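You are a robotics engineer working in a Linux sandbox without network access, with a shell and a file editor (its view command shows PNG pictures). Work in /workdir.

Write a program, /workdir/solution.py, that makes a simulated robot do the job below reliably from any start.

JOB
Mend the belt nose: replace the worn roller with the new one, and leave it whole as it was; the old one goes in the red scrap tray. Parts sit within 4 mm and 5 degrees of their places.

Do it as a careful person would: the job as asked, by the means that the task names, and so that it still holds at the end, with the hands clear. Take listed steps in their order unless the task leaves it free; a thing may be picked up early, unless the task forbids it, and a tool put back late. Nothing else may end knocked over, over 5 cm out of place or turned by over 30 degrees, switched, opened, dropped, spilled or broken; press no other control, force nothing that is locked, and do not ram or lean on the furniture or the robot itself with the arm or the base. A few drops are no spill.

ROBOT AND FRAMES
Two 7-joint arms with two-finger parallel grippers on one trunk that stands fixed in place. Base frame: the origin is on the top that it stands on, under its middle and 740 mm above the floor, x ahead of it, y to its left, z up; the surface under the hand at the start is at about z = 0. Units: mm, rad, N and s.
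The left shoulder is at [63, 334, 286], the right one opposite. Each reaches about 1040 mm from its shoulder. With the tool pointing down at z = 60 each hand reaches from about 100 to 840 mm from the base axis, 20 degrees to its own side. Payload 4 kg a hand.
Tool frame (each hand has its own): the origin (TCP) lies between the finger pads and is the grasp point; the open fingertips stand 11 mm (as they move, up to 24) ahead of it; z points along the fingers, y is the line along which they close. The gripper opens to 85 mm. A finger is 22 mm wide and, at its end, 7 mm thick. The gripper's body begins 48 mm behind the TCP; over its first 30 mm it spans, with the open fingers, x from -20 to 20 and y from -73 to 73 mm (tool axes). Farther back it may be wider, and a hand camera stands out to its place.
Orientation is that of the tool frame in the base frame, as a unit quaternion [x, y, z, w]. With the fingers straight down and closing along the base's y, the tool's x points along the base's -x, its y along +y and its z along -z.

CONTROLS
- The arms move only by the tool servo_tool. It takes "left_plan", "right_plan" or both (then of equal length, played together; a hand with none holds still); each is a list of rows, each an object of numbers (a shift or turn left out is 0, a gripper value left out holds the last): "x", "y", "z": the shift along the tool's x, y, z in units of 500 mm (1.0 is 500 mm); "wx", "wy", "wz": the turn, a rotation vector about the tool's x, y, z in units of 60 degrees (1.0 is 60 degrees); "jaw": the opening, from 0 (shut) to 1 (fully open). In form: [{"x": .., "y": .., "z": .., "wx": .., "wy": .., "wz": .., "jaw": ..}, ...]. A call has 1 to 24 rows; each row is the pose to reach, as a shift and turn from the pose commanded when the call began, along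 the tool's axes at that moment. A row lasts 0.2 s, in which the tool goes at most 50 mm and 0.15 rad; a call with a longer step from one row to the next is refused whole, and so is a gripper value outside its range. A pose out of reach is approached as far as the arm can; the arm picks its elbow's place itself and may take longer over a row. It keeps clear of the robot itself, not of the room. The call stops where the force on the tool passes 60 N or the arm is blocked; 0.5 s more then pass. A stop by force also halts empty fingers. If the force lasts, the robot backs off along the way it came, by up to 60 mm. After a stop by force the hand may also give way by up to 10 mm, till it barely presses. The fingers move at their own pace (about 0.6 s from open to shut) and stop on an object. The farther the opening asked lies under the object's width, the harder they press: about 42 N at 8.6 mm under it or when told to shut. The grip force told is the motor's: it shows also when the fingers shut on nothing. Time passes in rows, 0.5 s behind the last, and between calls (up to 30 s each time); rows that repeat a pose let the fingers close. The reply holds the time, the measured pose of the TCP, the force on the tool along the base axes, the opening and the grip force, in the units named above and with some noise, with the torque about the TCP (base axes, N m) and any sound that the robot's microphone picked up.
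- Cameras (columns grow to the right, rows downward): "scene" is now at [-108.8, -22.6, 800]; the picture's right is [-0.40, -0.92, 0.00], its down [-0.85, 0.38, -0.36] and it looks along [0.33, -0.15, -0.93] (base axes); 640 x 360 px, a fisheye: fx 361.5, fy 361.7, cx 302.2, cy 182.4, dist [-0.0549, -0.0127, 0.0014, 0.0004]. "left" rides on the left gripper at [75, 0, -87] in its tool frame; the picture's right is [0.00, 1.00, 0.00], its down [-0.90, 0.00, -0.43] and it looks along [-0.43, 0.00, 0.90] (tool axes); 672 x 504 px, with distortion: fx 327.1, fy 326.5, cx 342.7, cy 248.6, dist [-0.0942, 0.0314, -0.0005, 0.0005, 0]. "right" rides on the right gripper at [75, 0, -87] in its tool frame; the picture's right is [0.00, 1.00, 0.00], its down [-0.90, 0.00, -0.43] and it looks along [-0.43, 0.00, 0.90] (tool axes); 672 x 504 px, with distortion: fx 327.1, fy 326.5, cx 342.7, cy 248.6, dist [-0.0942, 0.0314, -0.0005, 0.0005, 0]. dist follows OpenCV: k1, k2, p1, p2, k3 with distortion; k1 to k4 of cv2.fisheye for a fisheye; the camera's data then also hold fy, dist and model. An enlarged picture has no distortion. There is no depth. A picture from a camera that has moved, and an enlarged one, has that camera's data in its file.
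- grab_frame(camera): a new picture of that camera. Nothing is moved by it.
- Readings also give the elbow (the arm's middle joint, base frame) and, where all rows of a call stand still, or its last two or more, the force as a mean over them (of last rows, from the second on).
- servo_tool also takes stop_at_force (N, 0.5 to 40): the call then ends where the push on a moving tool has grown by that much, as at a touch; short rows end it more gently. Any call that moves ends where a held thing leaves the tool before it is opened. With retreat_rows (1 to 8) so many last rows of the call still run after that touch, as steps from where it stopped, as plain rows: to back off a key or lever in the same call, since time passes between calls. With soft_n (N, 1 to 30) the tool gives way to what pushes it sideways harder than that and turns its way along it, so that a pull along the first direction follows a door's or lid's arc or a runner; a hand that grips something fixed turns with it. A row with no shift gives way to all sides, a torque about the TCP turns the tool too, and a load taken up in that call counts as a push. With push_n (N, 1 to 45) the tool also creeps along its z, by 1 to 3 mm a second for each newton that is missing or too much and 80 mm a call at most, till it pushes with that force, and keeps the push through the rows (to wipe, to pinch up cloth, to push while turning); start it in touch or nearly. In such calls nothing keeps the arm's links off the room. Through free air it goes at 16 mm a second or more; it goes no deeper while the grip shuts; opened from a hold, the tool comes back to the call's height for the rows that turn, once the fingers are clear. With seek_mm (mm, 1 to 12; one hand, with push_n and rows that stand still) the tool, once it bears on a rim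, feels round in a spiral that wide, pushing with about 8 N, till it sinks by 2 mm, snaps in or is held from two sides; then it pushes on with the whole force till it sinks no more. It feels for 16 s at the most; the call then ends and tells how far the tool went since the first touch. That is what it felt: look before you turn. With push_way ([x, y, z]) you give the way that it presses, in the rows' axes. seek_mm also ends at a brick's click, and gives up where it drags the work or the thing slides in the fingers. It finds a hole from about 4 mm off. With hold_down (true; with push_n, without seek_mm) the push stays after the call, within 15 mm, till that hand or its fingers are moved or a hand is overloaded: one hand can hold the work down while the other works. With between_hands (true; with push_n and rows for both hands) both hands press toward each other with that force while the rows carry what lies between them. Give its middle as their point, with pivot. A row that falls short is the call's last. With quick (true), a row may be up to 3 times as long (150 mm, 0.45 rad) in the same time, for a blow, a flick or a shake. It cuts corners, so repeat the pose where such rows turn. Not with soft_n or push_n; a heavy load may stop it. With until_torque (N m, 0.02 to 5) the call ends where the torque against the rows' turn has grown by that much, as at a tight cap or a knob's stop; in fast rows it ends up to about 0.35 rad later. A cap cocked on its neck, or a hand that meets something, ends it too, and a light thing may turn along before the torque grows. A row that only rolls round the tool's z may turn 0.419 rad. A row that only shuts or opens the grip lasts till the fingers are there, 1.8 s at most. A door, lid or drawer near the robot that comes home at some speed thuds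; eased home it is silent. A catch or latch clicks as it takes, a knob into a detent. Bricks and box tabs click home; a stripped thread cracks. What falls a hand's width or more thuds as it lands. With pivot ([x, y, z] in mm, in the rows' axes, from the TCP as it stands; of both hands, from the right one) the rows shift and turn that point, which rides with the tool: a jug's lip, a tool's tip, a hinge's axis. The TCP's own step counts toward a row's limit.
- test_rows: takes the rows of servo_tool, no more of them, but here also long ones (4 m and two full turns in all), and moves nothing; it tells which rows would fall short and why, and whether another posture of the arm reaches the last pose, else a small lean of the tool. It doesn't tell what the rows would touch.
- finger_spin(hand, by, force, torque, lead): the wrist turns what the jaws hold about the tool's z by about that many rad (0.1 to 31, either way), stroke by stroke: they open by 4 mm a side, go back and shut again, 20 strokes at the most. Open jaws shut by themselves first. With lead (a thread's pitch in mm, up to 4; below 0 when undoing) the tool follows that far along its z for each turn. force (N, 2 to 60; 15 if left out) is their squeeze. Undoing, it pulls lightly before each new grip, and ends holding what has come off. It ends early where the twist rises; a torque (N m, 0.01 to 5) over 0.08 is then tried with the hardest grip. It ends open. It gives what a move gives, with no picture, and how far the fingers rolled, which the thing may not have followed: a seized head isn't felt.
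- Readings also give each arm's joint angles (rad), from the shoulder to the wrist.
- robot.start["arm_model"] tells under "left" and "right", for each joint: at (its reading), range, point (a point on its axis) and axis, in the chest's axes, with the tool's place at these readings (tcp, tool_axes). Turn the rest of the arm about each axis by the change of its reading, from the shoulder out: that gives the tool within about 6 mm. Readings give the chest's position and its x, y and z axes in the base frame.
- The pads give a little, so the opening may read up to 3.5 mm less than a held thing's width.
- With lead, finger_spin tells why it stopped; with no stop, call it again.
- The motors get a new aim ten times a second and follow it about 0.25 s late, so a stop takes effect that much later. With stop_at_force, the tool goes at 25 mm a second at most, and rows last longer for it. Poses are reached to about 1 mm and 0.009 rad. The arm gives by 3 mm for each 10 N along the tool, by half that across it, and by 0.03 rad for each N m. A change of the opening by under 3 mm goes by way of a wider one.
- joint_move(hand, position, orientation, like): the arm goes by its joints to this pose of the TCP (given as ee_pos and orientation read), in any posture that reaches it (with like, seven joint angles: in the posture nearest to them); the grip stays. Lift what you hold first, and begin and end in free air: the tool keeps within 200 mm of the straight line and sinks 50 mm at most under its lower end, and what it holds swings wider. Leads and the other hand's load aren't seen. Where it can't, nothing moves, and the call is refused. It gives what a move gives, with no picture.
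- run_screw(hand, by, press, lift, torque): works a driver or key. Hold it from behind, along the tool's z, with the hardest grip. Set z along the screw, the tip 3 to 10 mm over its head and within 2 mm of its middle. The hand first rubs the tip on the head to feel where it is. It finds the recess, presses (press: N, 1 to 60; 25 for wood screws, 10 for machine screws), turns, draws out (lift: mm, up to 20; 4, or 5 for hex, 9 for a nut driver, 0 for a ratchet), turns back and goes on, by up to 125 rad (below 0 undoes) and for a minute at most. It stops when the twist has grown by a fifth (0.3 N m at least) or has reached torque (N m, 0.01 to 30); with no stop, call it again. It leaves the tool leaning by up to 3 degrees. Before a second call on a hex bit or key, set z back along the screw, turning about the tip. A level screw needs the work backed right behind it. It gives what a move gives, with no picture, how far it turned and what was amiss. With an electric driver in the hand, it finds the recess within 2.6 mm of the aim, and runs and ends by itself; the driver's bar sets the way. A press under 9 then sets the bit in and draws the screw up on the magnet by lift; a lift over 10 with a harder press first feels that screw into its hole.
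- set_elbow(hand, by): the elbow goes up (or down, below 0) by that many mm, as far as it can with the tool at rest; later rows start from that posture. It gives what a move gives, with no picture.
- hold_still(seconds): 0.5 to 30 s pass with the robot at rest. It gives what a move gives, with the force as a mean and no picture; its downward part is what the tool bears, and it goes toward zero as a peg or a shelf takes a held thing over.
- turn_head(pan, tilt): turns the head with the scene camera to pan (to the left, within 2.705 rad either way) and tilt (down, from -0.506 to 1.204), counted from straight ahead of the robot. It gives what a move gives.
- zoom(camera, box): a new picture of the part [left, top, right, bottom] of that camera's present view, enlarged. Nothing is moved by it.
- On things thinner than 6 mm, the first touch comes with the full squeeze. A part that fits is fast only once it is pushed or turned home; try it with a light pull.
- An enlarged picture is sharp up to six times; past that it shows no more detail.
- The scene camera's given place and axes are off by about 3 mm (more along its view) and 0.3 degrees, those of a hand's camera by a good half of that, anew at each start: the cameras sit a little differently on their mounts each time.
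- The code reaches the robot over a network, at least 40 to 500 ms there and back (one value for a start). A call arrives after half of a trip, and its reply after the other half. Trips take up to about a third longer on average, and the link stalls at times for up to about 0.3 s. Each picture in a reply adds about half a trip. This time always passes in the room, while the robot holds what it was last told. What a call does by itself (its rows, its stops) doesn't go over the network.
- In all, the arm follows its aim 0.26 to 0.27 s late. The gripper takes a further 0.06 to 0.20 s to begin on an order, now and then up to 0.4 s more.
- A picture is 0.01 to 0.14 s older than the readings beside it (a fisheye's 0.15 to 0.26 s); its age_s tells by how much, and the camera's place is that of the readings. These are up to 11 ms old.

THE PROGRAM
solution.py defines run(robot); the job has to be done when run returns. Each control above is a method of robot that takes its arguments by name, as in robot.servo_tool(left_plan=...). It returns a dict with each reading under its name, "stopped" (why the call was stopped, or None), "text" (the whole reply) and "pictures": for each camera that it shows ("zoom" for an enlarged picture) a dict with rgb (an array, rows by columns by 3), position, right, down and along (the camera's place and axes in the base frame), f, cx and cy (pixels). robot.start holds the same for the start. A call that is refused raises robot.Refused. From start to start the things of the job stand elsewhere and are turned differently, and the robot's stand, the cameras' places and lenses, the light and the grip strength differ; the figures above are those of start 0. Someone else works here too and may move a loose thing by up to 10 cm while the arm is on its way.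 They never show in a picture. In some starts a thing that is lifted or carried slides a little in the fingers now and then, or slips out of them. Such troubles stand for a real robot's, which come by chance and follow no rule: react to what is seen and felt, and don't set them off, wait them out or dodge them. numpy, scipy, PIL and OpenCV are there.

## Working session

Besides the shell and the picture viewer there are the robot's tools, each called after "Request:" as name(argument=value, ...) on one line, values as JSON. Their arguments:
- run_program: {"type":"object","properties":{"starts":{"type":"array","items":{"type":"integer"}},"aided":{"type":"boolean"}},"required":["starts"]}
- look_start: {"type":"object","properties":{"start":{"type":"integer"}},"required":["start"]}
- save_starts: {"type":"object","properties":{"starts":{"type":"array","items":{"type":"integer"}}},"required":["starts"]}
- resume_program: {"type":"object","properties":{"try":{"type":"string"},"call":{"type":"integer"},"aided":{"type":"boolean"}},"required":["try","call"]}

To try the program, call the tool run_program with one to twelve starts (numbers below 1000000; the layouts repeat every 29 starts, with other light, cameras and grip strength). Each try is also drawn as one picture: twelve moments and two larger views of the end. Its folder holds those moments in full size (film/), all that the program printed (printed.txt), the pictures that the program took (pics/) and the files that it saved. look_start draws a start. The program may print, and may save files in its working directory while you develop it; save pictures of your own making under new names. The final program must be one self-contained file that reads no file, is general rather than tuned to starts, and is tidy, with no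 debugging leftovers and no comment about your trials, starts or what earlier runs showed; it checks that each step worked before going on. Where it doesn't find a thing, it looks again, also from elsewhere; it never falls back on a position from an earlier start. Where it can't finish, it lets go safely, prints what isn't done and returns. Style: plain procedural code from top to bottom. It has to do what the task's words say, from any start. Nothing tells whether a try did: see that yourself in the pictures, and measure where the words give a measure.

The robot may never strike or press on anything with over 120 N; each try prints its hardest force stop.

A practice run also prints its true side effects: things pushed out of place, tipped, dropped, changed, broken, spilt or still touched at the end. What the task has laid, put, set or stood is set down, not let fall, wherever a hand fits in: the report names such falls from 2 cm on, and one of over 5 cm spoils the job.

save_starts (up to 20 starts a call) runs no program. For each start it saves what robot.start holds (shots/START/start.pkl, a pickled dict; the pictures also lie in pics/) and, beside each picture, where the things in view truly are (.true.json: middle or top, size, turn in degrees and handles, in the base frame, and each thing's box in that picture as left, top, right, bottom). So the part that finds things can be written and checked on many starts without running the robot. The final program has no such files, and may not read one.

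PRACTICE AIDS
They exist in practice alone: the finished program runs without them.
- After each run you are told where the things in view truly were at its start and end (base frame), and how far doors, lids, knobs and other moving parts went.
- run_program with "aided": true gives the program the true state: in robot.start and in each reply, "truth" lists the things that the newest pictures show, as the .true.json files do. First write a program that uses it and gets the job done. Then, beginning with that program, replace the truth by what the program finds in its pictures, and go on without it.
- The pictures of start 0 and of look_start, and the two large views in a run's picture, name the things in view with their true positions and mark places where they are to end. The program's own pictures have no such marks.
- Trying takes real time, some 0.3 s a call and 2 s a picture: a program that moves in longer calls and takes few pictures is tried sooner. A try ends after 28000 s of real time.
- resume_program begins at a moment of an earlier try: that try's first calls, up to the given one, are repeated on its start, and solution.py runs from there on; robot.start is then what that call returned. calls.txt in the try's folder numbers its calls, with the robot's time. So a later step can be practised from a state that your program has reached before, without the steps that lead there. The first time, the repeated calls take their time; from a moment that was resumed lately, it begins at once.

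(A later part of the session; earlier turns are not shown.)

```bash
cd /workdir; cat dev/d_see.py
```

```text
# ---------------------------------------------------------------- pictures

def ramp(values, low, high):
    return np.clip((values - low) / (high - low), 0, 1)


def develop(camera, picture):
    """A picture with its camera's pose, freed of its colour cast and split into layers."""
    rgb = picture["rgb"].astype(np.float32) + 1
    if "dist" in picture:
        lit = rgb[(rgb.min(axis=2) > 30) & (rgb.max(axis=2) < 250)]
        tints = lit / lit.mean(axis=1, keepdims=True)
        job.cast[camera] = np.median(tints[np.ptp(tints, axis=1) < 0.25], axis=0)
    red, green, blue = cv2.split(rgb / job.cast[camera])
    light = (red + green + blue) / 3 + 10
    hue, vivid = (green - blue) / np.maximum(red - blue, 1), (red - blue) / (red + 20)
    table = np.median(light[(light < np.percentile(light, 85) / 2 + 20) & (np.abs(vivid) < 0.2)])
    layers = {"light": light / 100,
              "bare": ramp(light / table, 1.75, 1.35) * ramp(np.abs(vivid), 0.3, 0.2),
              "white": ramp(light / table, 1.5, 1.9) * ramp(np.abs(vivid), 0.2, 0.12),
              "warm": (red - green) / 50,
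              "yellow": (np.minimum(green, red) - blue) / 15,
              "red": ramp(vivid, 0.3, 0.5) * ramp(hue, 0.2, 0.12),
              "orange": ramp(vivid, 0.15, 0.35) * ramp(hue, 0.12, 0.2) * ramp(hue, 0.62, 0.5),
              "hollow": ramp(vivid, 0.08, 0.2) * ramp(light / table, 0.7, 0.5),
              "tan": ramp(vivid, 0.08, 0.16) * ramp(hue, 0.5, 0.6) * ramp(light / table, 0.7, 1.0)}
    pose = shift(*picture["position"])
    pose[:3, :3] = np.column_stack([picture[axis] for axis in ("right", "down", "along")])
    return SimpleNamespace(camera=camera, pose=pose, lens=picture, layers=layers, table=table, robot=robot_balls())


def eye(view):
    """The camera's pose, set right by what is known of how it sits on its mount."""
    return view.pose @ job.mounts[view.camera]


def pixels(view, points):
    """Where points, given in the camera's frame, fall in its picture."""
    lens = view.lens
    flat = points[..., :2] / np.maximum(points[..., 2:], 1)
    radius = np.linalg.norm(flat, axis=-1, keepdims=True) + 1e-9
    if lens.get("model") == "fisheye":
        angle = np.arctan(radius)
        flat = flat * angle / radius * np.polyval([*lens["dist"][::-1], 1], angle ** 2)
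    elif "dist" in lens:
        k1, k2, p1, p2, k3 = lens["dist"]
        square = np.minimum(radius, 1.5) ** 2
        flat = flat * (np.polyval([k3, k2, k1, 1], square) + 2 * flat @ [[p2], [p1]]) + square * [p2, p1]
    return flat * [lens["f"], lens.get("fy", lens["f"])] + [lens["cx"], lens["cy"]]


def project(view, points):
    return pixels(view, apply(np.linalg.inv(eye(view)), points))


def look(camera):
    """A new picture of a camera's whole view."""
    job.views[camera] = develop(camera, note(job.robot.grab_frame(camera=camera))["pictures"][camera])
    return job.views[camera]


def close_up(camera, points):
    """An enlarged picture of the place of these points, or None if the camera doesn't face it."""
    view = SimpleNamespace(**vars(job.views[camera]))
    if camera != "scene":
        view.pose = tool(camera) @ job.seats[camera]
    spots, size = project(view, points), np.array(view.layers["light"].shape[::-1])
    half = max(np.ptp(spots, axis=0).max() / 2 * 1.3 + 8, 54)
    middle = (spots.min(axis=0) + spots.max(axis=0)) / 2
    low, high = np.maximum(middle - half, 0), np.minimum(middle + half, size)
    if (high - low < half).any():
        return None
    box = [int(side) for side in (*low, *high)]
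    return develop(camera, note(job.robot.zoom(camera=camera, box=box))["pictures"]["zoom"])


def sample(view, layer, places):
    return cv2.remap(view.layers[layer], places.astype(np.float32), None, cv2.INTER_LINEAR,
                     borderMode=cv2.BORDER_REPLICATE)


def blotted(view, names):
    """A copy of a picture in which these things, as far as they are known, are painted over."""
    layers = {key: layer.copy() for key, layer in view.layers.items()}
    for name in set(names) & set(job.places):
        hull = cv2.convexHull(np.int32(project(view, apply(job.places[name], SHAPES[name].corners)).round()))
        for key, layer in layers.items():
            cv2.fillConvexPoly(layer, hull, {"light": float(view.table) / 100, "bare": 0.5}.get(key, 0))
    return SimpleNamespace(**{**vars(view), "layers": layers})


def scan(view, score, centre, reach, least, period):
    """The few poses on the table that score best, and not under the least.

    The score is made from patch(layer, z, x0, x1, y0, y1): a layer's mean over a level
    rectangle in the frame of the thing sought.
    """
    def patch(layer, z, x0, x1, y0, y1):
        if (layer, z) not in level:
            level[layer, z] = sample(view, layer, project(view, grid + z * UP))
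        if (layer, z) not in turned:
            turned[layer, z] = cv2.warpAffine(level[layer, z], spin, grid.shape[:2], borderMode=cv2.BORDER_REPLICATE)
        means = cv2.blur(turned[layer, z], [2 * int(side / cell / 2) + 1 for side in (x1 - x0, y1 - y0)])
        return np.roll(means, (-round((y0 + y1) / cell / 2), -round((x0 + x1) / cell / 2)), (0, 1))

    cell = 4.0
    middle = int((reach + 170) / cell)
    steps = cell * np.arange(-middle, middle + 1)
    offsets = np.stack([*np.meshgrid(steps, steps), np.zeros((len(steps),) * 2)], axis=-1)
    grid, beyond = offsets + [*centre, 0], np.linalg.norm(offsets, axis=-1) > reach
    level, peaks = {}, []
    for yaw in np.arange(0, period, np.radians(4)):
        turned, spin = {}, cv2.getRotationMatrix2D((middle, middle), np.degrees(yaw), 1)
        scores = np.where(beyond, -np.inf, score(patch))
        for peak in np.argwhere((scores > least) & (scores == cv2.dilate(scores, np.ones((15, 15))))):
            peaks.append((scores[tuple(peak)], placed(*centre, 0, yaw) @ shift(*offsets[tuple(peak)])))
    poses = []
    for value, pose in sorted(peaks, key=lambda peak: -peak[0]):
        if len(poses) < 3 and all(np.linalg.norm(pose[:3, 3] - other[:3, 3]) > 50 for other in poses):
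            poses.append(pose)
            dbg("peak", view.camera, pose[:2, 3], np.degrees(yaw_of(pose)).round(), round(float(value), 2))
    return poses


# ---------------------------------------------------------------- what things look like from above

def contrast(pairs):
    """How much lighter the first of each pair is, on the whole and at the least."""
    steps = np.array([(inside - outside) / (inside + outside) for inside, outside in pairs])
    return steps.mean(axis=0) + steps.min(axis=0)


def like_nose(patch):
    clips = [patch("orange", 72, x - 9, x + 9, -18, 18) for x in (-POST_X, POST_X)]
    return clips[0] * clips[1] * patch("tan", AXLE_Z, -90, 90, -12, 12)


def like_tray(patch):
    (x, y), z = TRAY, TRAY_RIM
    return 2 * patch("red", z, -x, x, -y, y) - patch("red", z, -x - 12, x + 12, -y - 12, y + 12) \
        - patch("bare", z, -x, x, -y, y)


def like_new_roller(patch):
    z = (RADIUS + CRADLE_Z) / 2
    thirds = {x: patch("light", z, x - 39, x + 39, -12, 12) for x in (-78, 0, 78)}
    pairs = [(inside, patch("light", z, x - 39, x + 39, y, y)) for x, inside in thirds.items() for y in (-24, 24)]
    pairs += [(patch("light", z, x - 6, x + 6, -12, 12), patch("light", z, 1.2 * x - 9, 1.2 * x + 9, -15, 15))
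              for x in (-108, 108)]
    return contrast(pairs) - patch("tan", z, -BODY, BODY, -12, 12)


def like_worn_roller(patch):
    z = (RADIUS + AXLE_Z) / 2
    return patch("tan", z, -BODY, BODY, -16, 16) - np.maximum(*(patch("tan", z, -BODY, BODY, y, y) for y in (-28, 28)))


def like_clip(patch):
    return 2 * patch("orange", CAP[3], -24, 24, -10, 10) - patch("orange", CAP[3], -36, 36, -24, 24) - 0.4


def like_cradle(patch):
    (x, y), z = CRADLE, 6
    rims = [patch("bare", z, -x, x, s * (y + 6), s * (y + 6)) + patch("bare", z, s * (x + 6), s * (x + 6), -y, y)
            - patch("bare", z, -x, x, s * (y - 6), s * (y - 6)) - patch("bare", z, s * (x - 6), s * (x - 6), -y, y)
            for s in (-1, 1)]
    return sum(rims) / 4 - patch("bare", z, -x, x, -y, y) / 2


def like_leaflet(patch):
    width, depth, height = LEAFLET
    foot = depth * (1 - 20 / height)
    pairs = [(patch("light", 20, x - 70, x + 70, foot, foot), patch("light", 0, x - 70, x + 70, depth + 4, depth + 20))
             for x in (-140, 0, 140)]
    pairs += [(patch("light", 20, x - 9, x + 9, foot, foot), patch("light", 20, 1.12 * x - 9, 1.12 * x + 9, foot, foot))
              for x in (12 - width, width - 12)]
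    printed = patch("orange", 80, -width, width, depth * 0.7 - 30, depth * 0.7 + 30)
    return contrast(pairs) * ramp(printed, 0, 0.01)


# ---------------------------------------------------------------- fitting outlines

def block(x, y, foot, top, rounding=0.0):
    corners = np.array(list(product((rounding - x, x - rounding), (rounding - y, y - rounding),
                                    (foot + rounding, top - rounding))))
    ways = np.array([way for way in product((-1, 0, 1), repeat=3) if any(way)])
    return (corners[:, None] + rounding * ways / np.linalg.norm(ways, axis=1)[:, None]).reshape(-1, 3)


def ring(x, radius):
    angles = np.radians(np.arange(0, 360, 7.5))
    return np.column_stack([np.full(len(angles), x), radius * np.cos(angles), radius * np.sin(angles)])


def shape_of(parts, edges=None, needed=None, colour=None, core=None, creases=()):
    """A shape is made of convex parts and of loops along which its surface bends sharply.

    Its edges show in one layer of a picture, and they have to bear out its x, y and z by
    the shares needed; the points of its core are filled in another layer.
    """
    return SimpleNamespace(parts=parts, edges=edges, needed=needed, colour=colour, core=core,
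                           creases=list(creases), corners=np.vstack(parts),
                           faces=[np.unique(ConvexHull(part).equations.round(4), axis=0) for part in parts])


DRUM = np.vstack([ring(x * (BODY - 1.5), RADIUS - 0.2) for x in np.linspace(-1, 1, 9)]
                 + [ring(x * BODY, RADIUS - 1.5) for x in (-1, 1)])
DRUM_CORE = np.array([(x, y, 0) for x in np.linspace(6 - BODY, BODY - 6, 30) for y in (-9, 9)])
SHAPES = {
    "nose": shape_of([block(*NOSE, 0, 20)]),
    "cradle": shape_of([block(*CRADLE, 0, 6)]),
    "leaflet": shape_of([np.vstack([block(*LEAFLET[:2], 0, 1), block(LEAFLET[0], 1, 0, LEAFLET[2])])]),
    "tray": shape_of([block(*TRAY, TRAY_FLOOR, TRAY_RIM, 4)], "red", (0.2, 0.35, 0), "red",
                     np.array([(x, y, TRAY_RIM - 8) for x in np.linspace(-150, 150, 20) for y in (-38, 38)])),
    WORN: shape_of([DRUM], "yellow", (0, 0.5, 0), "tan", DRUM_CORE),
    NEW: shape_of([DRUM] + [np.vstack([ring(x * TIP, BEARING), ring(x * (TIP - 8), BEARING)]) for x in (-1, 1)],
                  "light", (0.5, 0.65, 0.5), "white", DRUM_CORE,
                  [ring(x * at, radius) for x in (-1, 1)
                   for at, radius in ((BODY - 0.6, RADIUS - 0.6), (TIP - 8, BEARING), (TIP, BEARING))]),
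    **dict.fromkeys(CLIPS, shape_of([block(*CAP), block(*TAB[:2], CAP[3] - 4, TAB[3], 2.6)], "warm", (0.5, 0.6, 0.6),
                                    "orange", np.vstack([block(19, 5, 5, 10), block(10, 2, 18, 28)])))}


def in_sight(view, rays):
    """Which points (in the camera's frame) lie in the picture and not behind the robot."""
    spots, balls = pixels(view, rays), carried(np.linalg.inv(eye(view)), view.robot)
    nearest = np.clip(rays @ balls[:, :3].T / (rays ** 2).sum(axis=1)[:, None], 0, 1)[..., None] * rays[:, None]
    return ((spots > 6).all(axis=1) & (spots < np.array(view.layers["light"].shape[::-1]) - 6).all(axis=1)
            & (np.linalg.norm(nearest - balls[:, :3], axis=-1) > balls[:, 3]).all(axis=1))


def outline(view, shape, pose):
    """Points on a shape's edges in a picture, with their pixels and outward directions.

    The pose is in the camera's frame. What the shape itself or the robot hides is left out.
    """
    def flat(points):
        seen = apply(pose, points)
        return np.float32(seen[:, :2] / seen[:, 2:] * view.lens["f"])

    loops = [part[apply(pose, part)[:, 2] > 25] for part in shape.parts + shape.creases]
    points, ahead = np.zeros((2, 0, 3))
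    for loop in (loop[cv2.convexHull(flat(loop), returnPoints=False)[:, 0]] for loop in loops if len(loop) > 3):
        loop = np.vstack([loop, loop[:1]])
        run = np.append(0, np.cumsum(np.linalg.norm(np.diff(flat(loop), axis=0), axis=1)))
        marks = np.arange(0, run[-1] - 1, min(6, run[-1] / 50))
        points, ahead = (np.vstack([old, np.column_stack([np.interp(marks + lead, run, axis) for axis in loop.T])])
                         for old, lead in ((points, 0), (ahead, 1)))
    rays = apply(pose, points)
    spots = pixels(view, rays)
    outward = (pixels(view, apply(pose, ahead)) - spots) @ [[0, -1], [1, 0]]
    shown = in_sight(view, rays)
    for faces in shape.faces:
        rate = (np.linalg.inv(pose)[:3, 3] - points) @ faces[:, :3].T + 1e-9
        crossing = -(points @ faces[:, :3].T + faces[:, 3] + 0.4) / rate
        shown &= np.where(rate < 0, crossing, 0).max(axis=1, initial=0) > np.where(rate > 0, crossing, 1).min(axis=1)
    return points[shown], spots[shown], (outward / np.linalg.norm(outward, axis=1)[:, None])[shown]


def edges_across(view, layer, spots, outward, offsets):
    """For each outline point, how well an edge stands out (0 to 1) at each offset in pixels."""
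    values = sample(view, layer, spots[:, None] + outward[:, None] * offsets[:, None])
    drop = -gaussian_filter1d(values, 2, axis=1, order=1) * 2
    if layer == "light":
        drop, faint = np.maximum(drop, -drop), 0.02
    else:
        drop, faint = np.maximum(drop, 0), 0.05
    return drop / (faint + maximum_filter1d(drop, 13, axis=1))


def moved(values):
    """A pose from three shifts (mm) and three turns (degrees)."""
    return shift(*values[:3]) @ turn(*np.radians(values[3:]))


def measure(views, shape, guess, spread):
    """The pose that lays a shape's outline best on the edges in the pictures.

    It is sought within three spreads (shifts and turns in the shape's frame) of the guess. With it
    comes, for each of the six, the share of the outline that bears it out.
    """
    loose = np.diag(spread)[np.flatnonzero(spread)]
    best, offsets = np.zeros(len(loose)), np.arange(-120, 120.1, 0.5)
    for reach in (3.0, 1.0, 0.3):
        edges, slopes = np.zeros((0, len(offsets))), np.zeros((0, 6))
        for view in views:
            pose = np.linalg.inv(eye(view)) @ guess @ moved(best @ loose)
            points, spots, outward = outline(view, shape, pose)
            if len(points):
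                edges = np.vstack([edges, edges_across(view, shape.edges, spots, outward, offsets)])
                slopes = np.vstack([slopes, np.column_stack(
                    [((pixels(view, apply(pose @ moved(nudge), points)) - spots) * outward).sum(axis=1) * 100
                     for nudge in np.eye(6) / 100])])
        if len(edges) < 12:
            return guess, np.zeros(6)

        def met(table, steps):
            places = np.clip((slopes @ loose.T @ steps - offsets[0]) * 2, 0, len(offsets) - 1.001)
            whole, rows = places.astype(int), np.arange(len(table))[:, None]
            return table[rows, whole] + (places - whole) * (table[rows, whole + 1] - table[rows, whole])

        def misfit(steps):
            return ((best[:, None] + steps) ** 2).sum(axis=0) - met(table, steps).sum(axis=0)

        table = edges + gaussian_filter1d(edges, 0.4 * reach * np.linalg.norm(slopes @ loose.T, axis=1).mean(), axis=1)
        step = differential_evolution(misfit, [(-reach, reach)] * len(loose), popsize=25, maxiter=60, tol=1e-3, seed=0,
                                      polish=False, x0=0 * best, vectorized=True, updating="deferred").x
        for axis in np.eye(len(loose)):
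            trials = (step * (1 - axis))[:, None] + np.outer(axis, np.append(np.linspace(-reach, reach, 121), step @ axis))
            step = trials[:, np.argmin(misfit(trials))]
        best = best + step
    found = met(maximum_filter1d(edges, 7, axis=1), step[:, None]) > 0.55
    return guess @ moved(best @ loose), (found * np.abs(slopes)).sum(axis=0) / (np.abs(slopes).sum(axis=0) + 5)


def filled(views, shape, pose):
    """The share of a shape's visible core that has its colour."""
    values = []
    for view in views:
        rays = apply(np.linalg.inv(eye(view)) @ pose, shape.core)
        values += list(sample(view, shape.colour, pixels(view, rays)[None])[0, in_sight(view, rays)])
    return np.sum(np.array(values) > 0.2) / (len(values) + 1)


def recognise(views, name, guesses, spread):
    """A thing's exact pose near one of the guesses, or None if the pictures don't show it there."""
    def best(starts, spread):
        return max((measure(views, shape, start, spread) for start in starts),
                   key=lambda fit: fit[1][:3].sum() + filled(views, shape, fit[0]))

    views, shape = [view for view in views if view], SHAPES[name]
    pose, support = best(guesses, spread)
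    if name == NEW and spread[0]:
        # The drum's end and the bearing's two faces are easily taken for one another.
        pose, support = best([pose @ shift(x) for x in (0, -8, 8, -16, 16)], np.multiply(spread, (0.25, 1, 0.6, 1, 0.6, 1)))
    fill = filled(views, shape, pose)
    keep("fit " + name, views, name=name, guess=guesses[0], guesses=guesses, spread=spread, pose=pose, support=support, fill=fill)
    return pose if (support[:3] >= np.sign(spread[:3]) * shape.needed).all() and fill > 0.6 else None


def covered(poses, origin, points):
    """For a clip in each pose: which of the rays from an origin through these points meet it."""
    start = np.einsum("ni,nij->nj", origin - poses[:, :3, 3], poses[:, :3, :3])[:, None]
    way, met = (points - origin) @ poses[:, :3, :3] + 1e-9, False
    for x, y, foot, top in (CAP, TAB):
        ends = (np.array([(-x, -y, foot), (x, y, top)])[:, None, None] - start) / way
        met = met | (ends.min(axis=0).max(axis=-1) < ends.max(axis=0).min(axis=-1))
    return met


def tumbles(views, guess):
    """The few poses of a clip, lying any way near a guess, that best cover its colour in the pictures."""
    def score(poses):
        poses = poses @ shift(z=-CAP[3])
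        lowest = (poses[:, 2, :3] @ SHAPES[CLIPS[0]].corners.T).min(axis=1) + poses[:, 2, 3]
        unsteady = np.linalg.norm(np.abs(poses[:, None, 2, :3] + UP) - UP - STEADY, axis=2).min(axis=1)
        return (sum(covered(poses, origin, points) @ votes for origin, points, votes in rays)
                - np.minimum(np.abs(lowest), 8) / 200 - np.minimum(unsteady, 0.25) / 5)

    rough, random, sights, rays = apply(guess, CAP[3] * UP), np.random.default_rng(0), [], []
    for view in views:
        count, _, sizes, middles = cv2.connectedComponentsWithStats(np.uint8(view.layers["orange"] > 0.5))
        if count > 1 and sizes[1:, 4].max() > 500:
            sights.append((view, middles[1 + np.argmax(sizes[1:, 4])]))
    if not sights:
        return [guess]
    middles = [least_squares(lambda point: np.concatenate(
        [(point - rough) * [0.1, 0.1, hold]] + [project(view, point) - spot for view, spot in sights]), rough).x
        for hold in (20, 0.1)]
    for view, _ in sights:
        points = middles[1] + np.array(list(product(np.arange(-42, 43, 2.4), repeat=2))) @ eye(view)[:3, :2].T
        orange, hollow, bare = (sample(view, layer, project(view, points)[None])[0] for layer in ("orange", "hollow", "bare"))
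        votes = orange + (1 - orange) * (0.3 * hollow - (1 - hollow) * (0.3 + 0.7 * bare))
        votes *= in_sight(view, apply(np.linalg.inv(eye(view)), points))
        rays.append((eye(view)[:3, 3], points, votes / 250))
    poses = np.array([shift(*middle) @ turn(z=yaw) @ turn(y=pitch) @ turn(x=roll)
                      for middle in middles for yaw in np.radians(np.arange(0, 360, 15))
                      for pitch in np.radians([0, -30, 30, -65, 65]) for roll in np.radians([0, 50, 101, 140, 180])])
    for count, size in ((24, 5), (16, 4), (12, 3), (8, 2), (6, 1.5), (6, 1)):
        kept = []
        for pose in poses[np.argsort(-score(poses))]:
            if len(kept) < count and all(np.abs(pose[:3, 2] - other[:3, 2]).max() > size / 20 for other in kept):
                kept.append(pose)
        poses = np.array(kept + [pose @ moved(random.normal(size=6) * size * [0.5, 0.5, 0.5, 1.5, 1.5, 1.5])
                                 for pose in kept for _ in range(25)])
    dbg("tumbles", middles, len(rays), score(np.array(kept)) * 100, np.degrees(np.arccos(np.array(kept)[:, 2, 2].clip(-1, 1))))
    return [pose @ shift(z=-CAP[3]) for pose in kept[:4]]


def calibrate(sightings):
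    """Place the nose, and the cameras on their mounts, so that all sightings of the seated clips agree."""
    def unpack(values):
        return (first @ moved([*values[:2] * 10, 0, 0, 0, values[2] * 3]),
                {"scene": moved(values[3:9] * [3, 3, 5, 0.3, 0.3, 0.3]),
                 job.hand: moved(values[9:] * [1.7, 1.7, 2.8, 0.17, 0.17, 0.17])})

    def misfit(values):
        nose, mounts = unpack(values)
        return np.concatenate([values] + [
            (pixels(view, apply(np.linalg.inv(view.pose @ mounts[view.camera]) @ nose @ POSTS[name], corners))
             - pixels(view, apply(seen, corners))).ravel() / 3 for view, name, seen in sightings])

    first, corners = job.places["nose"], SHAPES[CLIPS[0]].corners[::9]
    job.places["nose"], mounts = unpack(least_squares(misfit, np.zeros(15), loss="soft_l1").x)
    job.mounts.update(mounts)
    dbg("cal", job.places["nose"][:2, 3], np.degrees(yaw_of(job.places["nose"])).round(2), *[six(m) for m in mounts.values()])
```

```bash
cd /workdir; cat dev/dbg.py dev/t_drop.py dev/off.py dev/offj.py dev/ed.py dev/show.py; cat lg.sh ev.sh sum.sh; ls runs | tail -15
```

```text
import pickle
np.set_printoptions(precision=1, suppress=True, linewidth=170)
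DBG = SimpleNamespace(n=0, last={}, truth=[])
def six(e): return np.append(e[:3, 3], np.degrees(Rotation.from_matrix(e[:3, :3]).as_rotvec()))
def dbg(*a):
    with open('log.txt', 'a') as f: print("  #", *a, file=f)
def changes():
    out = []
    for t in DBG.last.pop('fresh', []):
        if 'centre' not in t: continue
        c = np.array(t['centre']); loc = apply(np.linalg.inv(tool()), c) if job.hand else c
        if job.held and np.linalg.norm(loc) < 60 and t['name'][-4:] == job.held[-4:]:
            if np.linalg.norm(loc - DBG.last.get('loc', 0)) > 1.6 or abs(t['tilt'] - DBG.last.get('tilt', 0)) > 3:
                out.append(f"[{t['name'][:4]} in hand {loc} tilt {t['tilt']}]"); DBG.last['loc'], DBG.last['tilt'] = loc, t['tilt']
        elif not any(n == t['name'] and np.linalg.norm(c - p) < 2.5 for n, p in DBG.last.get('seen', [])):
            out.append(f"[{t['name'][:4]} {c} {t['yaw']} {t['tilt']}]"); DBG.last.setdefault('seen', []).append((t['name'], c))
    return ' '.join(out)
def log(goal, options):
    r, h = job.reading, job.hand
    d, a = gap(tool(), goal)
    stop = r['stopped'] or ''
    if 'changed by as much' in stop: stop = 'TOUCH'
    with open('log.txt', 'a') as f:
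        print(f"t={r['time']}", np.array(r[h + '_ee_pos']), f"e={d:.1f}/{a:.3f}", 'F', np.array(r[h + '_force']), 'w', r[h + '_gripper_width'], r[h + '_grip_force'],
          options or '', [l for l in r['text'].split('\n') if l.startswith('heard')] or '', stop, changes(), file=f)
def true_pose(truth, name, near):
    ts = [t for t in truth if t['name'] == {'tray': 'scrap tray'}.get(name, 'keeper clip' if 'clip' in name else name)]
    if not ts: return None
    t = min(ts, key=lambda t: np.linalg.norm(near[:3, 3] - t['centre'])); c = t['centre']
    yaw = yaw_of(near) + wrap(np.radians(t['yaw'] + (0 if 'roller' in name else 90)) - yaw_of(near), np.pi)
    return placed(*c[:2], c[2] - (17 if 'clip' in name else 15 if name == 'tray' else 0), yaw)
def keep(tag, views, **more):
    DBG.n += 1
    small = lambda v: dict(camera=v.camera, lens={**v.lens, 'rgb': cv2.imencode('.jpg', v.lens['rgb'][..., ::-1], [1, 98, cv2.IMWRITE_JPEG_SAMPLING_FACTOR, 0x111111])[1]}, robot=v.robot, cast=job.cast[v.camera])
    pickle.dump(dict(tag=tag, views=[small(v) for v in views if v], truth=DBG.truth, tool=tool() if job.hand else None, time=job.reading['time'], held=job.held,
                     places=job.places, mounts=dict(job.mounts), **more), open(f'look{DBG.n:02d}_{tag.replace(" ", "_")}.pkl', 'wb'))
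    if 'pose' in more:
        T = true_pose(DBG.truth, more['name'], more['pose'])
        e = '' if T is None else f"ERR {six(np.linalg.inv(T) @ more['pose'])[[0, 1, 2, 5]]}"
        dbg(DBG.n, tag, 'held' if job.held == more['name'] else '', ''.join(v.camera[0] for v in views), 'd', six(np.linalg.inv(more['guess']) @ more['pose']), 'sup', (more['support'][:3] * 100).astype(int), 'fill', round(more['fill'], 2), e, changes())
def track(reply):
    DBG.last['fresh'] = reply.get('truth', [])
    for t in reply.get('truth', []):
        if 'centre' not in t: continue
        same = [o for o in DBG.truth if o['name'] == t['name']]
        if len(same) >= (2 if t['name'] == 'keeper clip' else 1):
            DBG.truth.remove(min(same, key=lambda o: np.linalg.norm(np.array(o['centre']) - t['centre'])))
        elif same and np.linalg.norm(np.array(same[0]['centre']) - t['centre']) < 5: DBG.truth.remove(same[0])
        DBG.truth.append(t)




_bring = bring
RNG = np.random.default_rng()
DBG.drops = {}
ODDS = {WORN: 0.25, NEW: 0.25, CLIPS[0]: 0.3, CLIPS[1]: 0.3}


def bring(goal, above):
    if sum(DBG.drops.values()) < 3 and not DBG.drops.get(job.held) and RNG.uniform() < ODDS[job.held]:
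        DBG.drops[job.held] = 1
        way = route(shift(z=above) @ plan_release(goal) @ job.grip, moving_balls())[1]
        k = int((len(way) - 2) * RNG.uniform(0, 1) ** 1.3)
        if k:
            play(way[:k])
        dbg('DROP', job.held, k, len(way), part()[:3, 3])
        play(way[k:k + 3], jaw=job.kind.width + 6)
        raise Lost
    return _bring(goal, above)
import sys,glob,time; sys.path.insert(0,'/workdir'); sys.path.insert(0,'/workdir/dev')
from pic import load, Image, json; from mont import mont
exec(open('/workdir/dev/a_head.py').read()+open('/workdir/dev/b_plan.py').read()+open('/workdir/dev/d_see.py').read())
np.set_printoptions(precision=1,suppress=True,linewidth=190)
job.cast={}; job.mounts={c:np.eye(4) for c in('scene','left','right')}
def dbg(*a): pass
def keep(*a,**k): pass
job.held=None
RB=[np.array([[0,0,-5000,1.]])]
def robot_balls(): return RB[0]
CAM=shift(75,0,-87); CAM[:3,:3]=np.array([[0,1,0],[-.902,0,-.431],[-.431,0,.902]]).T
def hview(f,w):
    v=develop(f.split('_')[-1].split('.')[0],load(f)); T=v.pose@np.linalg.inv(CAM); b=hand_balls(w); v.robot=np.column_stack([apply(T,b[:,:3]),b[:,3]]); v.tool=T; return v
def draw(v,shape,poses,sc=2,crop=None):
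    im=cv2.resize(v.lens['rgb'],None,fx=sc,fy=sc,interpolation=cv2.INTER_CUBIC)
    for pose,col in zip(poses,((0,255,0),(0,128,255),(255,0,255))):
        _,s,o=outline(v,shape,np.linalg.inv(eye(v))@pose)
        for a,b in zip(s,o): cv2.circle(im,tuple(np.int32((a+.5)*sc*16-8)),16,col,-1,cv2.LINE_AA,4)
    im=Image.fromarray(im)
    if crop:
        c=(project(v,poses[0][:3,3]+[0,0,10])*sc).astype(int); im=im.crop((c[0]-crop*sc,c[1]-crop*sc,c[0]+crop*sc,c[1]+crop*sc))
    return im
import pickle
def looks(run,pat='*'):
    for f in sorted(glob.glob(f'/workdir/runs/{run}/look{pat}.pkl')):
        d=pickle.load(open(f,'rb')); vs=[]
        for s in d['views']:
            rgb=cv2.imdecode(s['lens']['rgb'],1); p={**s['lens'],'rgb':rgb if run.startswith('011') else rgb[...,::-1].copy()}; job.cast[s['camera']]=s['cast']; RB[0]=s['robot']; vs.append(develop(s['camera'],p))
        job.mounts=d['mounts']; job.places=d.get('places',{}); d['views']=vs; d['file']=f.split('runs/')[1]; yield SimpleNamespace(**d)
def tpose(L,name,near):
    ts=[t for t in L.truth if t['name']==('keeper clip' if 'clip' in name else name)]
    t=min(ts,key=lambda t:np.linalg.norm(near[:3,3]-t['centre'])); c=t['centre']
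    if 'clip' in name: return placed(*c[:2],c[2]-17,yaw_of(near)+wrap(np.radians(t['yaw']+90)-yaw_of(near),np.pi))
    return placed(*c,yaw_of(near)+wrap(np.radians(t['yaw'])-yaw_of(near),np.pi))
def err(T,m):
    e=np.linalg.inv(T)@m; return np.append(e[:3,3],np.degrees(Rotation.from_matrix(e[:3,:3]).as_rotvec()))
exec(open('/workdir/dev/off.py').read())
src=open('/workdir/dev/dbg.py').read(); exec(src[src.index('def true_pose'):src.index('def keep')]); exec(src[src.index('def six'):src.index('def dbg')])
exec(open('/workdir/dev/e_grip.py').read()); exec(open('/workdir/dev/f_job.py').read())
K={}
def keep(*a,**k): K.update(k)
def tilt(p): return np.degrees(np.arccos(np.clip(p[2,2],-1,1))).round()
def sub(f, a, b, n=1):
    s=open(f).read(); assert s.count(a)>=1, (f,a); open(f,'w').write(s.replace(a,b) if n==0 else s.replace(a,b,n))
def between(f, start, end, new):
    s=open(f).read(); i=s.index(start); j=s.index(end,i) if end else len(s); open(f,'w').write(s[:i]+new+s[j:])
A,B,C,D,E,F=['/workdir/dev/'+n+'.py' for n in ('a_head','b_plan','c_move','d_see','e_grip','f_job')]
exec(open('/workdir/dev/off.py').read())
# show.py RUN n1,n2,.. [layer] 
ims=[];lab=[]
for spec in sys.argv[1].split('+'):
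  run,ns=spec.split(':')
  for n in ns.split(','):
    for L in looks(run+'*',f'{int(n):02d}_*'):
        for v in L.views:
            S=SHAPES.get(getattr(L,'name',''))
            ims.append(draw(v,S,[L.pose],1) if S else Image.fromarray(v.lens['rgb'])); lab.append(n+L.tag)
            for lay in sys.argv[2:]:
                ims.append(Image.fromarray(np.uint8(v.layers[getattr(S,lay,lay)].clip(0,1)*255)).convert('RGB')); lab.append(lay)
mont(ims,'/tmp/m1.png',4,420,lab)
#!/bin/bash
sed -e "s/'stop_at_force'/sf/" -e 's/  */ /g' -e 's/\[ /[/g' -e 's/\. / /g' -e 's/\.\]/]/g' runs/$1*/log.txt | sed -n "${2:-1},${3:-9999}p" | cut -c1-${4:-200}
#!/bin/bash
# ev.sh RUN: planning-level events from the first trouble on
./lg.sh $1 1 999 400 | sed -n '/DROP\|LOST/,$p' | grep -vE '# route [0-2]\.|# spot|# peak' | sed -e 's/ all \[[^]]*\]//' -e 's/array//g' -e 's/ERR \[[^]]*\]//' -e 's/ F \[[^]]*\] w / w/' | grep -E '#|TOUCH|stopped|\[(keep|worn|new|scra|leaf)|e=[1-9][0-9]' | sed -n "${2:-1},${3:-999}p" | cut -c1-${4:-165}
#!/bin/bash
# sum.sh RUN: the unusual lines of each log
for d in runs/$1*; do echo "== $d $(tail -1 $d/printed.txt | cut -c1-70)"; python3 - $d <<'PY'
import sys,re
L=open(sys.argv[1]+'/log.txt').read().split('\n')
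gr=[];lo=[]
for l in L:
    l=re.sub(r'\s+',' ',l).replace('[ ','[')
    if '# grip' in l: gr.append(l.split()[-1]); continue
    if '# lowered' in l: lo.append(re.findall(r'[-\d.]+',l)[2]); continue
    m=re.search(r'ERR \[([^\]]*)\]',l)
    if m:
        e=[abs(float(x)) for x in m.group(1).split()]
        f=float(re.search(r'fill ([\d.]+)',l).group(1))
        lim=(9 if 'tray' in l else 7 if 'worn' in l else 4.2)
        if max(e)>lim or f<.7: print('  ',l[:150])
    elif 'LOST' in l or 'stopped in' in l or 'push_n' in l or 'thud' in l: print('  ',l[:190])
    elif '# route' in l and float(l.split()[2])>4: print('  ',l[:150])
print('   grips',' '.join(gr[1::2]),'| lowered',' '.join(lo))
PY
done
016_start117
016_start120
016_start126
017_start145
017_start146
017_start147
017_start148
017_start149
017_start150
017_start151
017_start155
017_start156
017_start157
017_start158
017_start159
```

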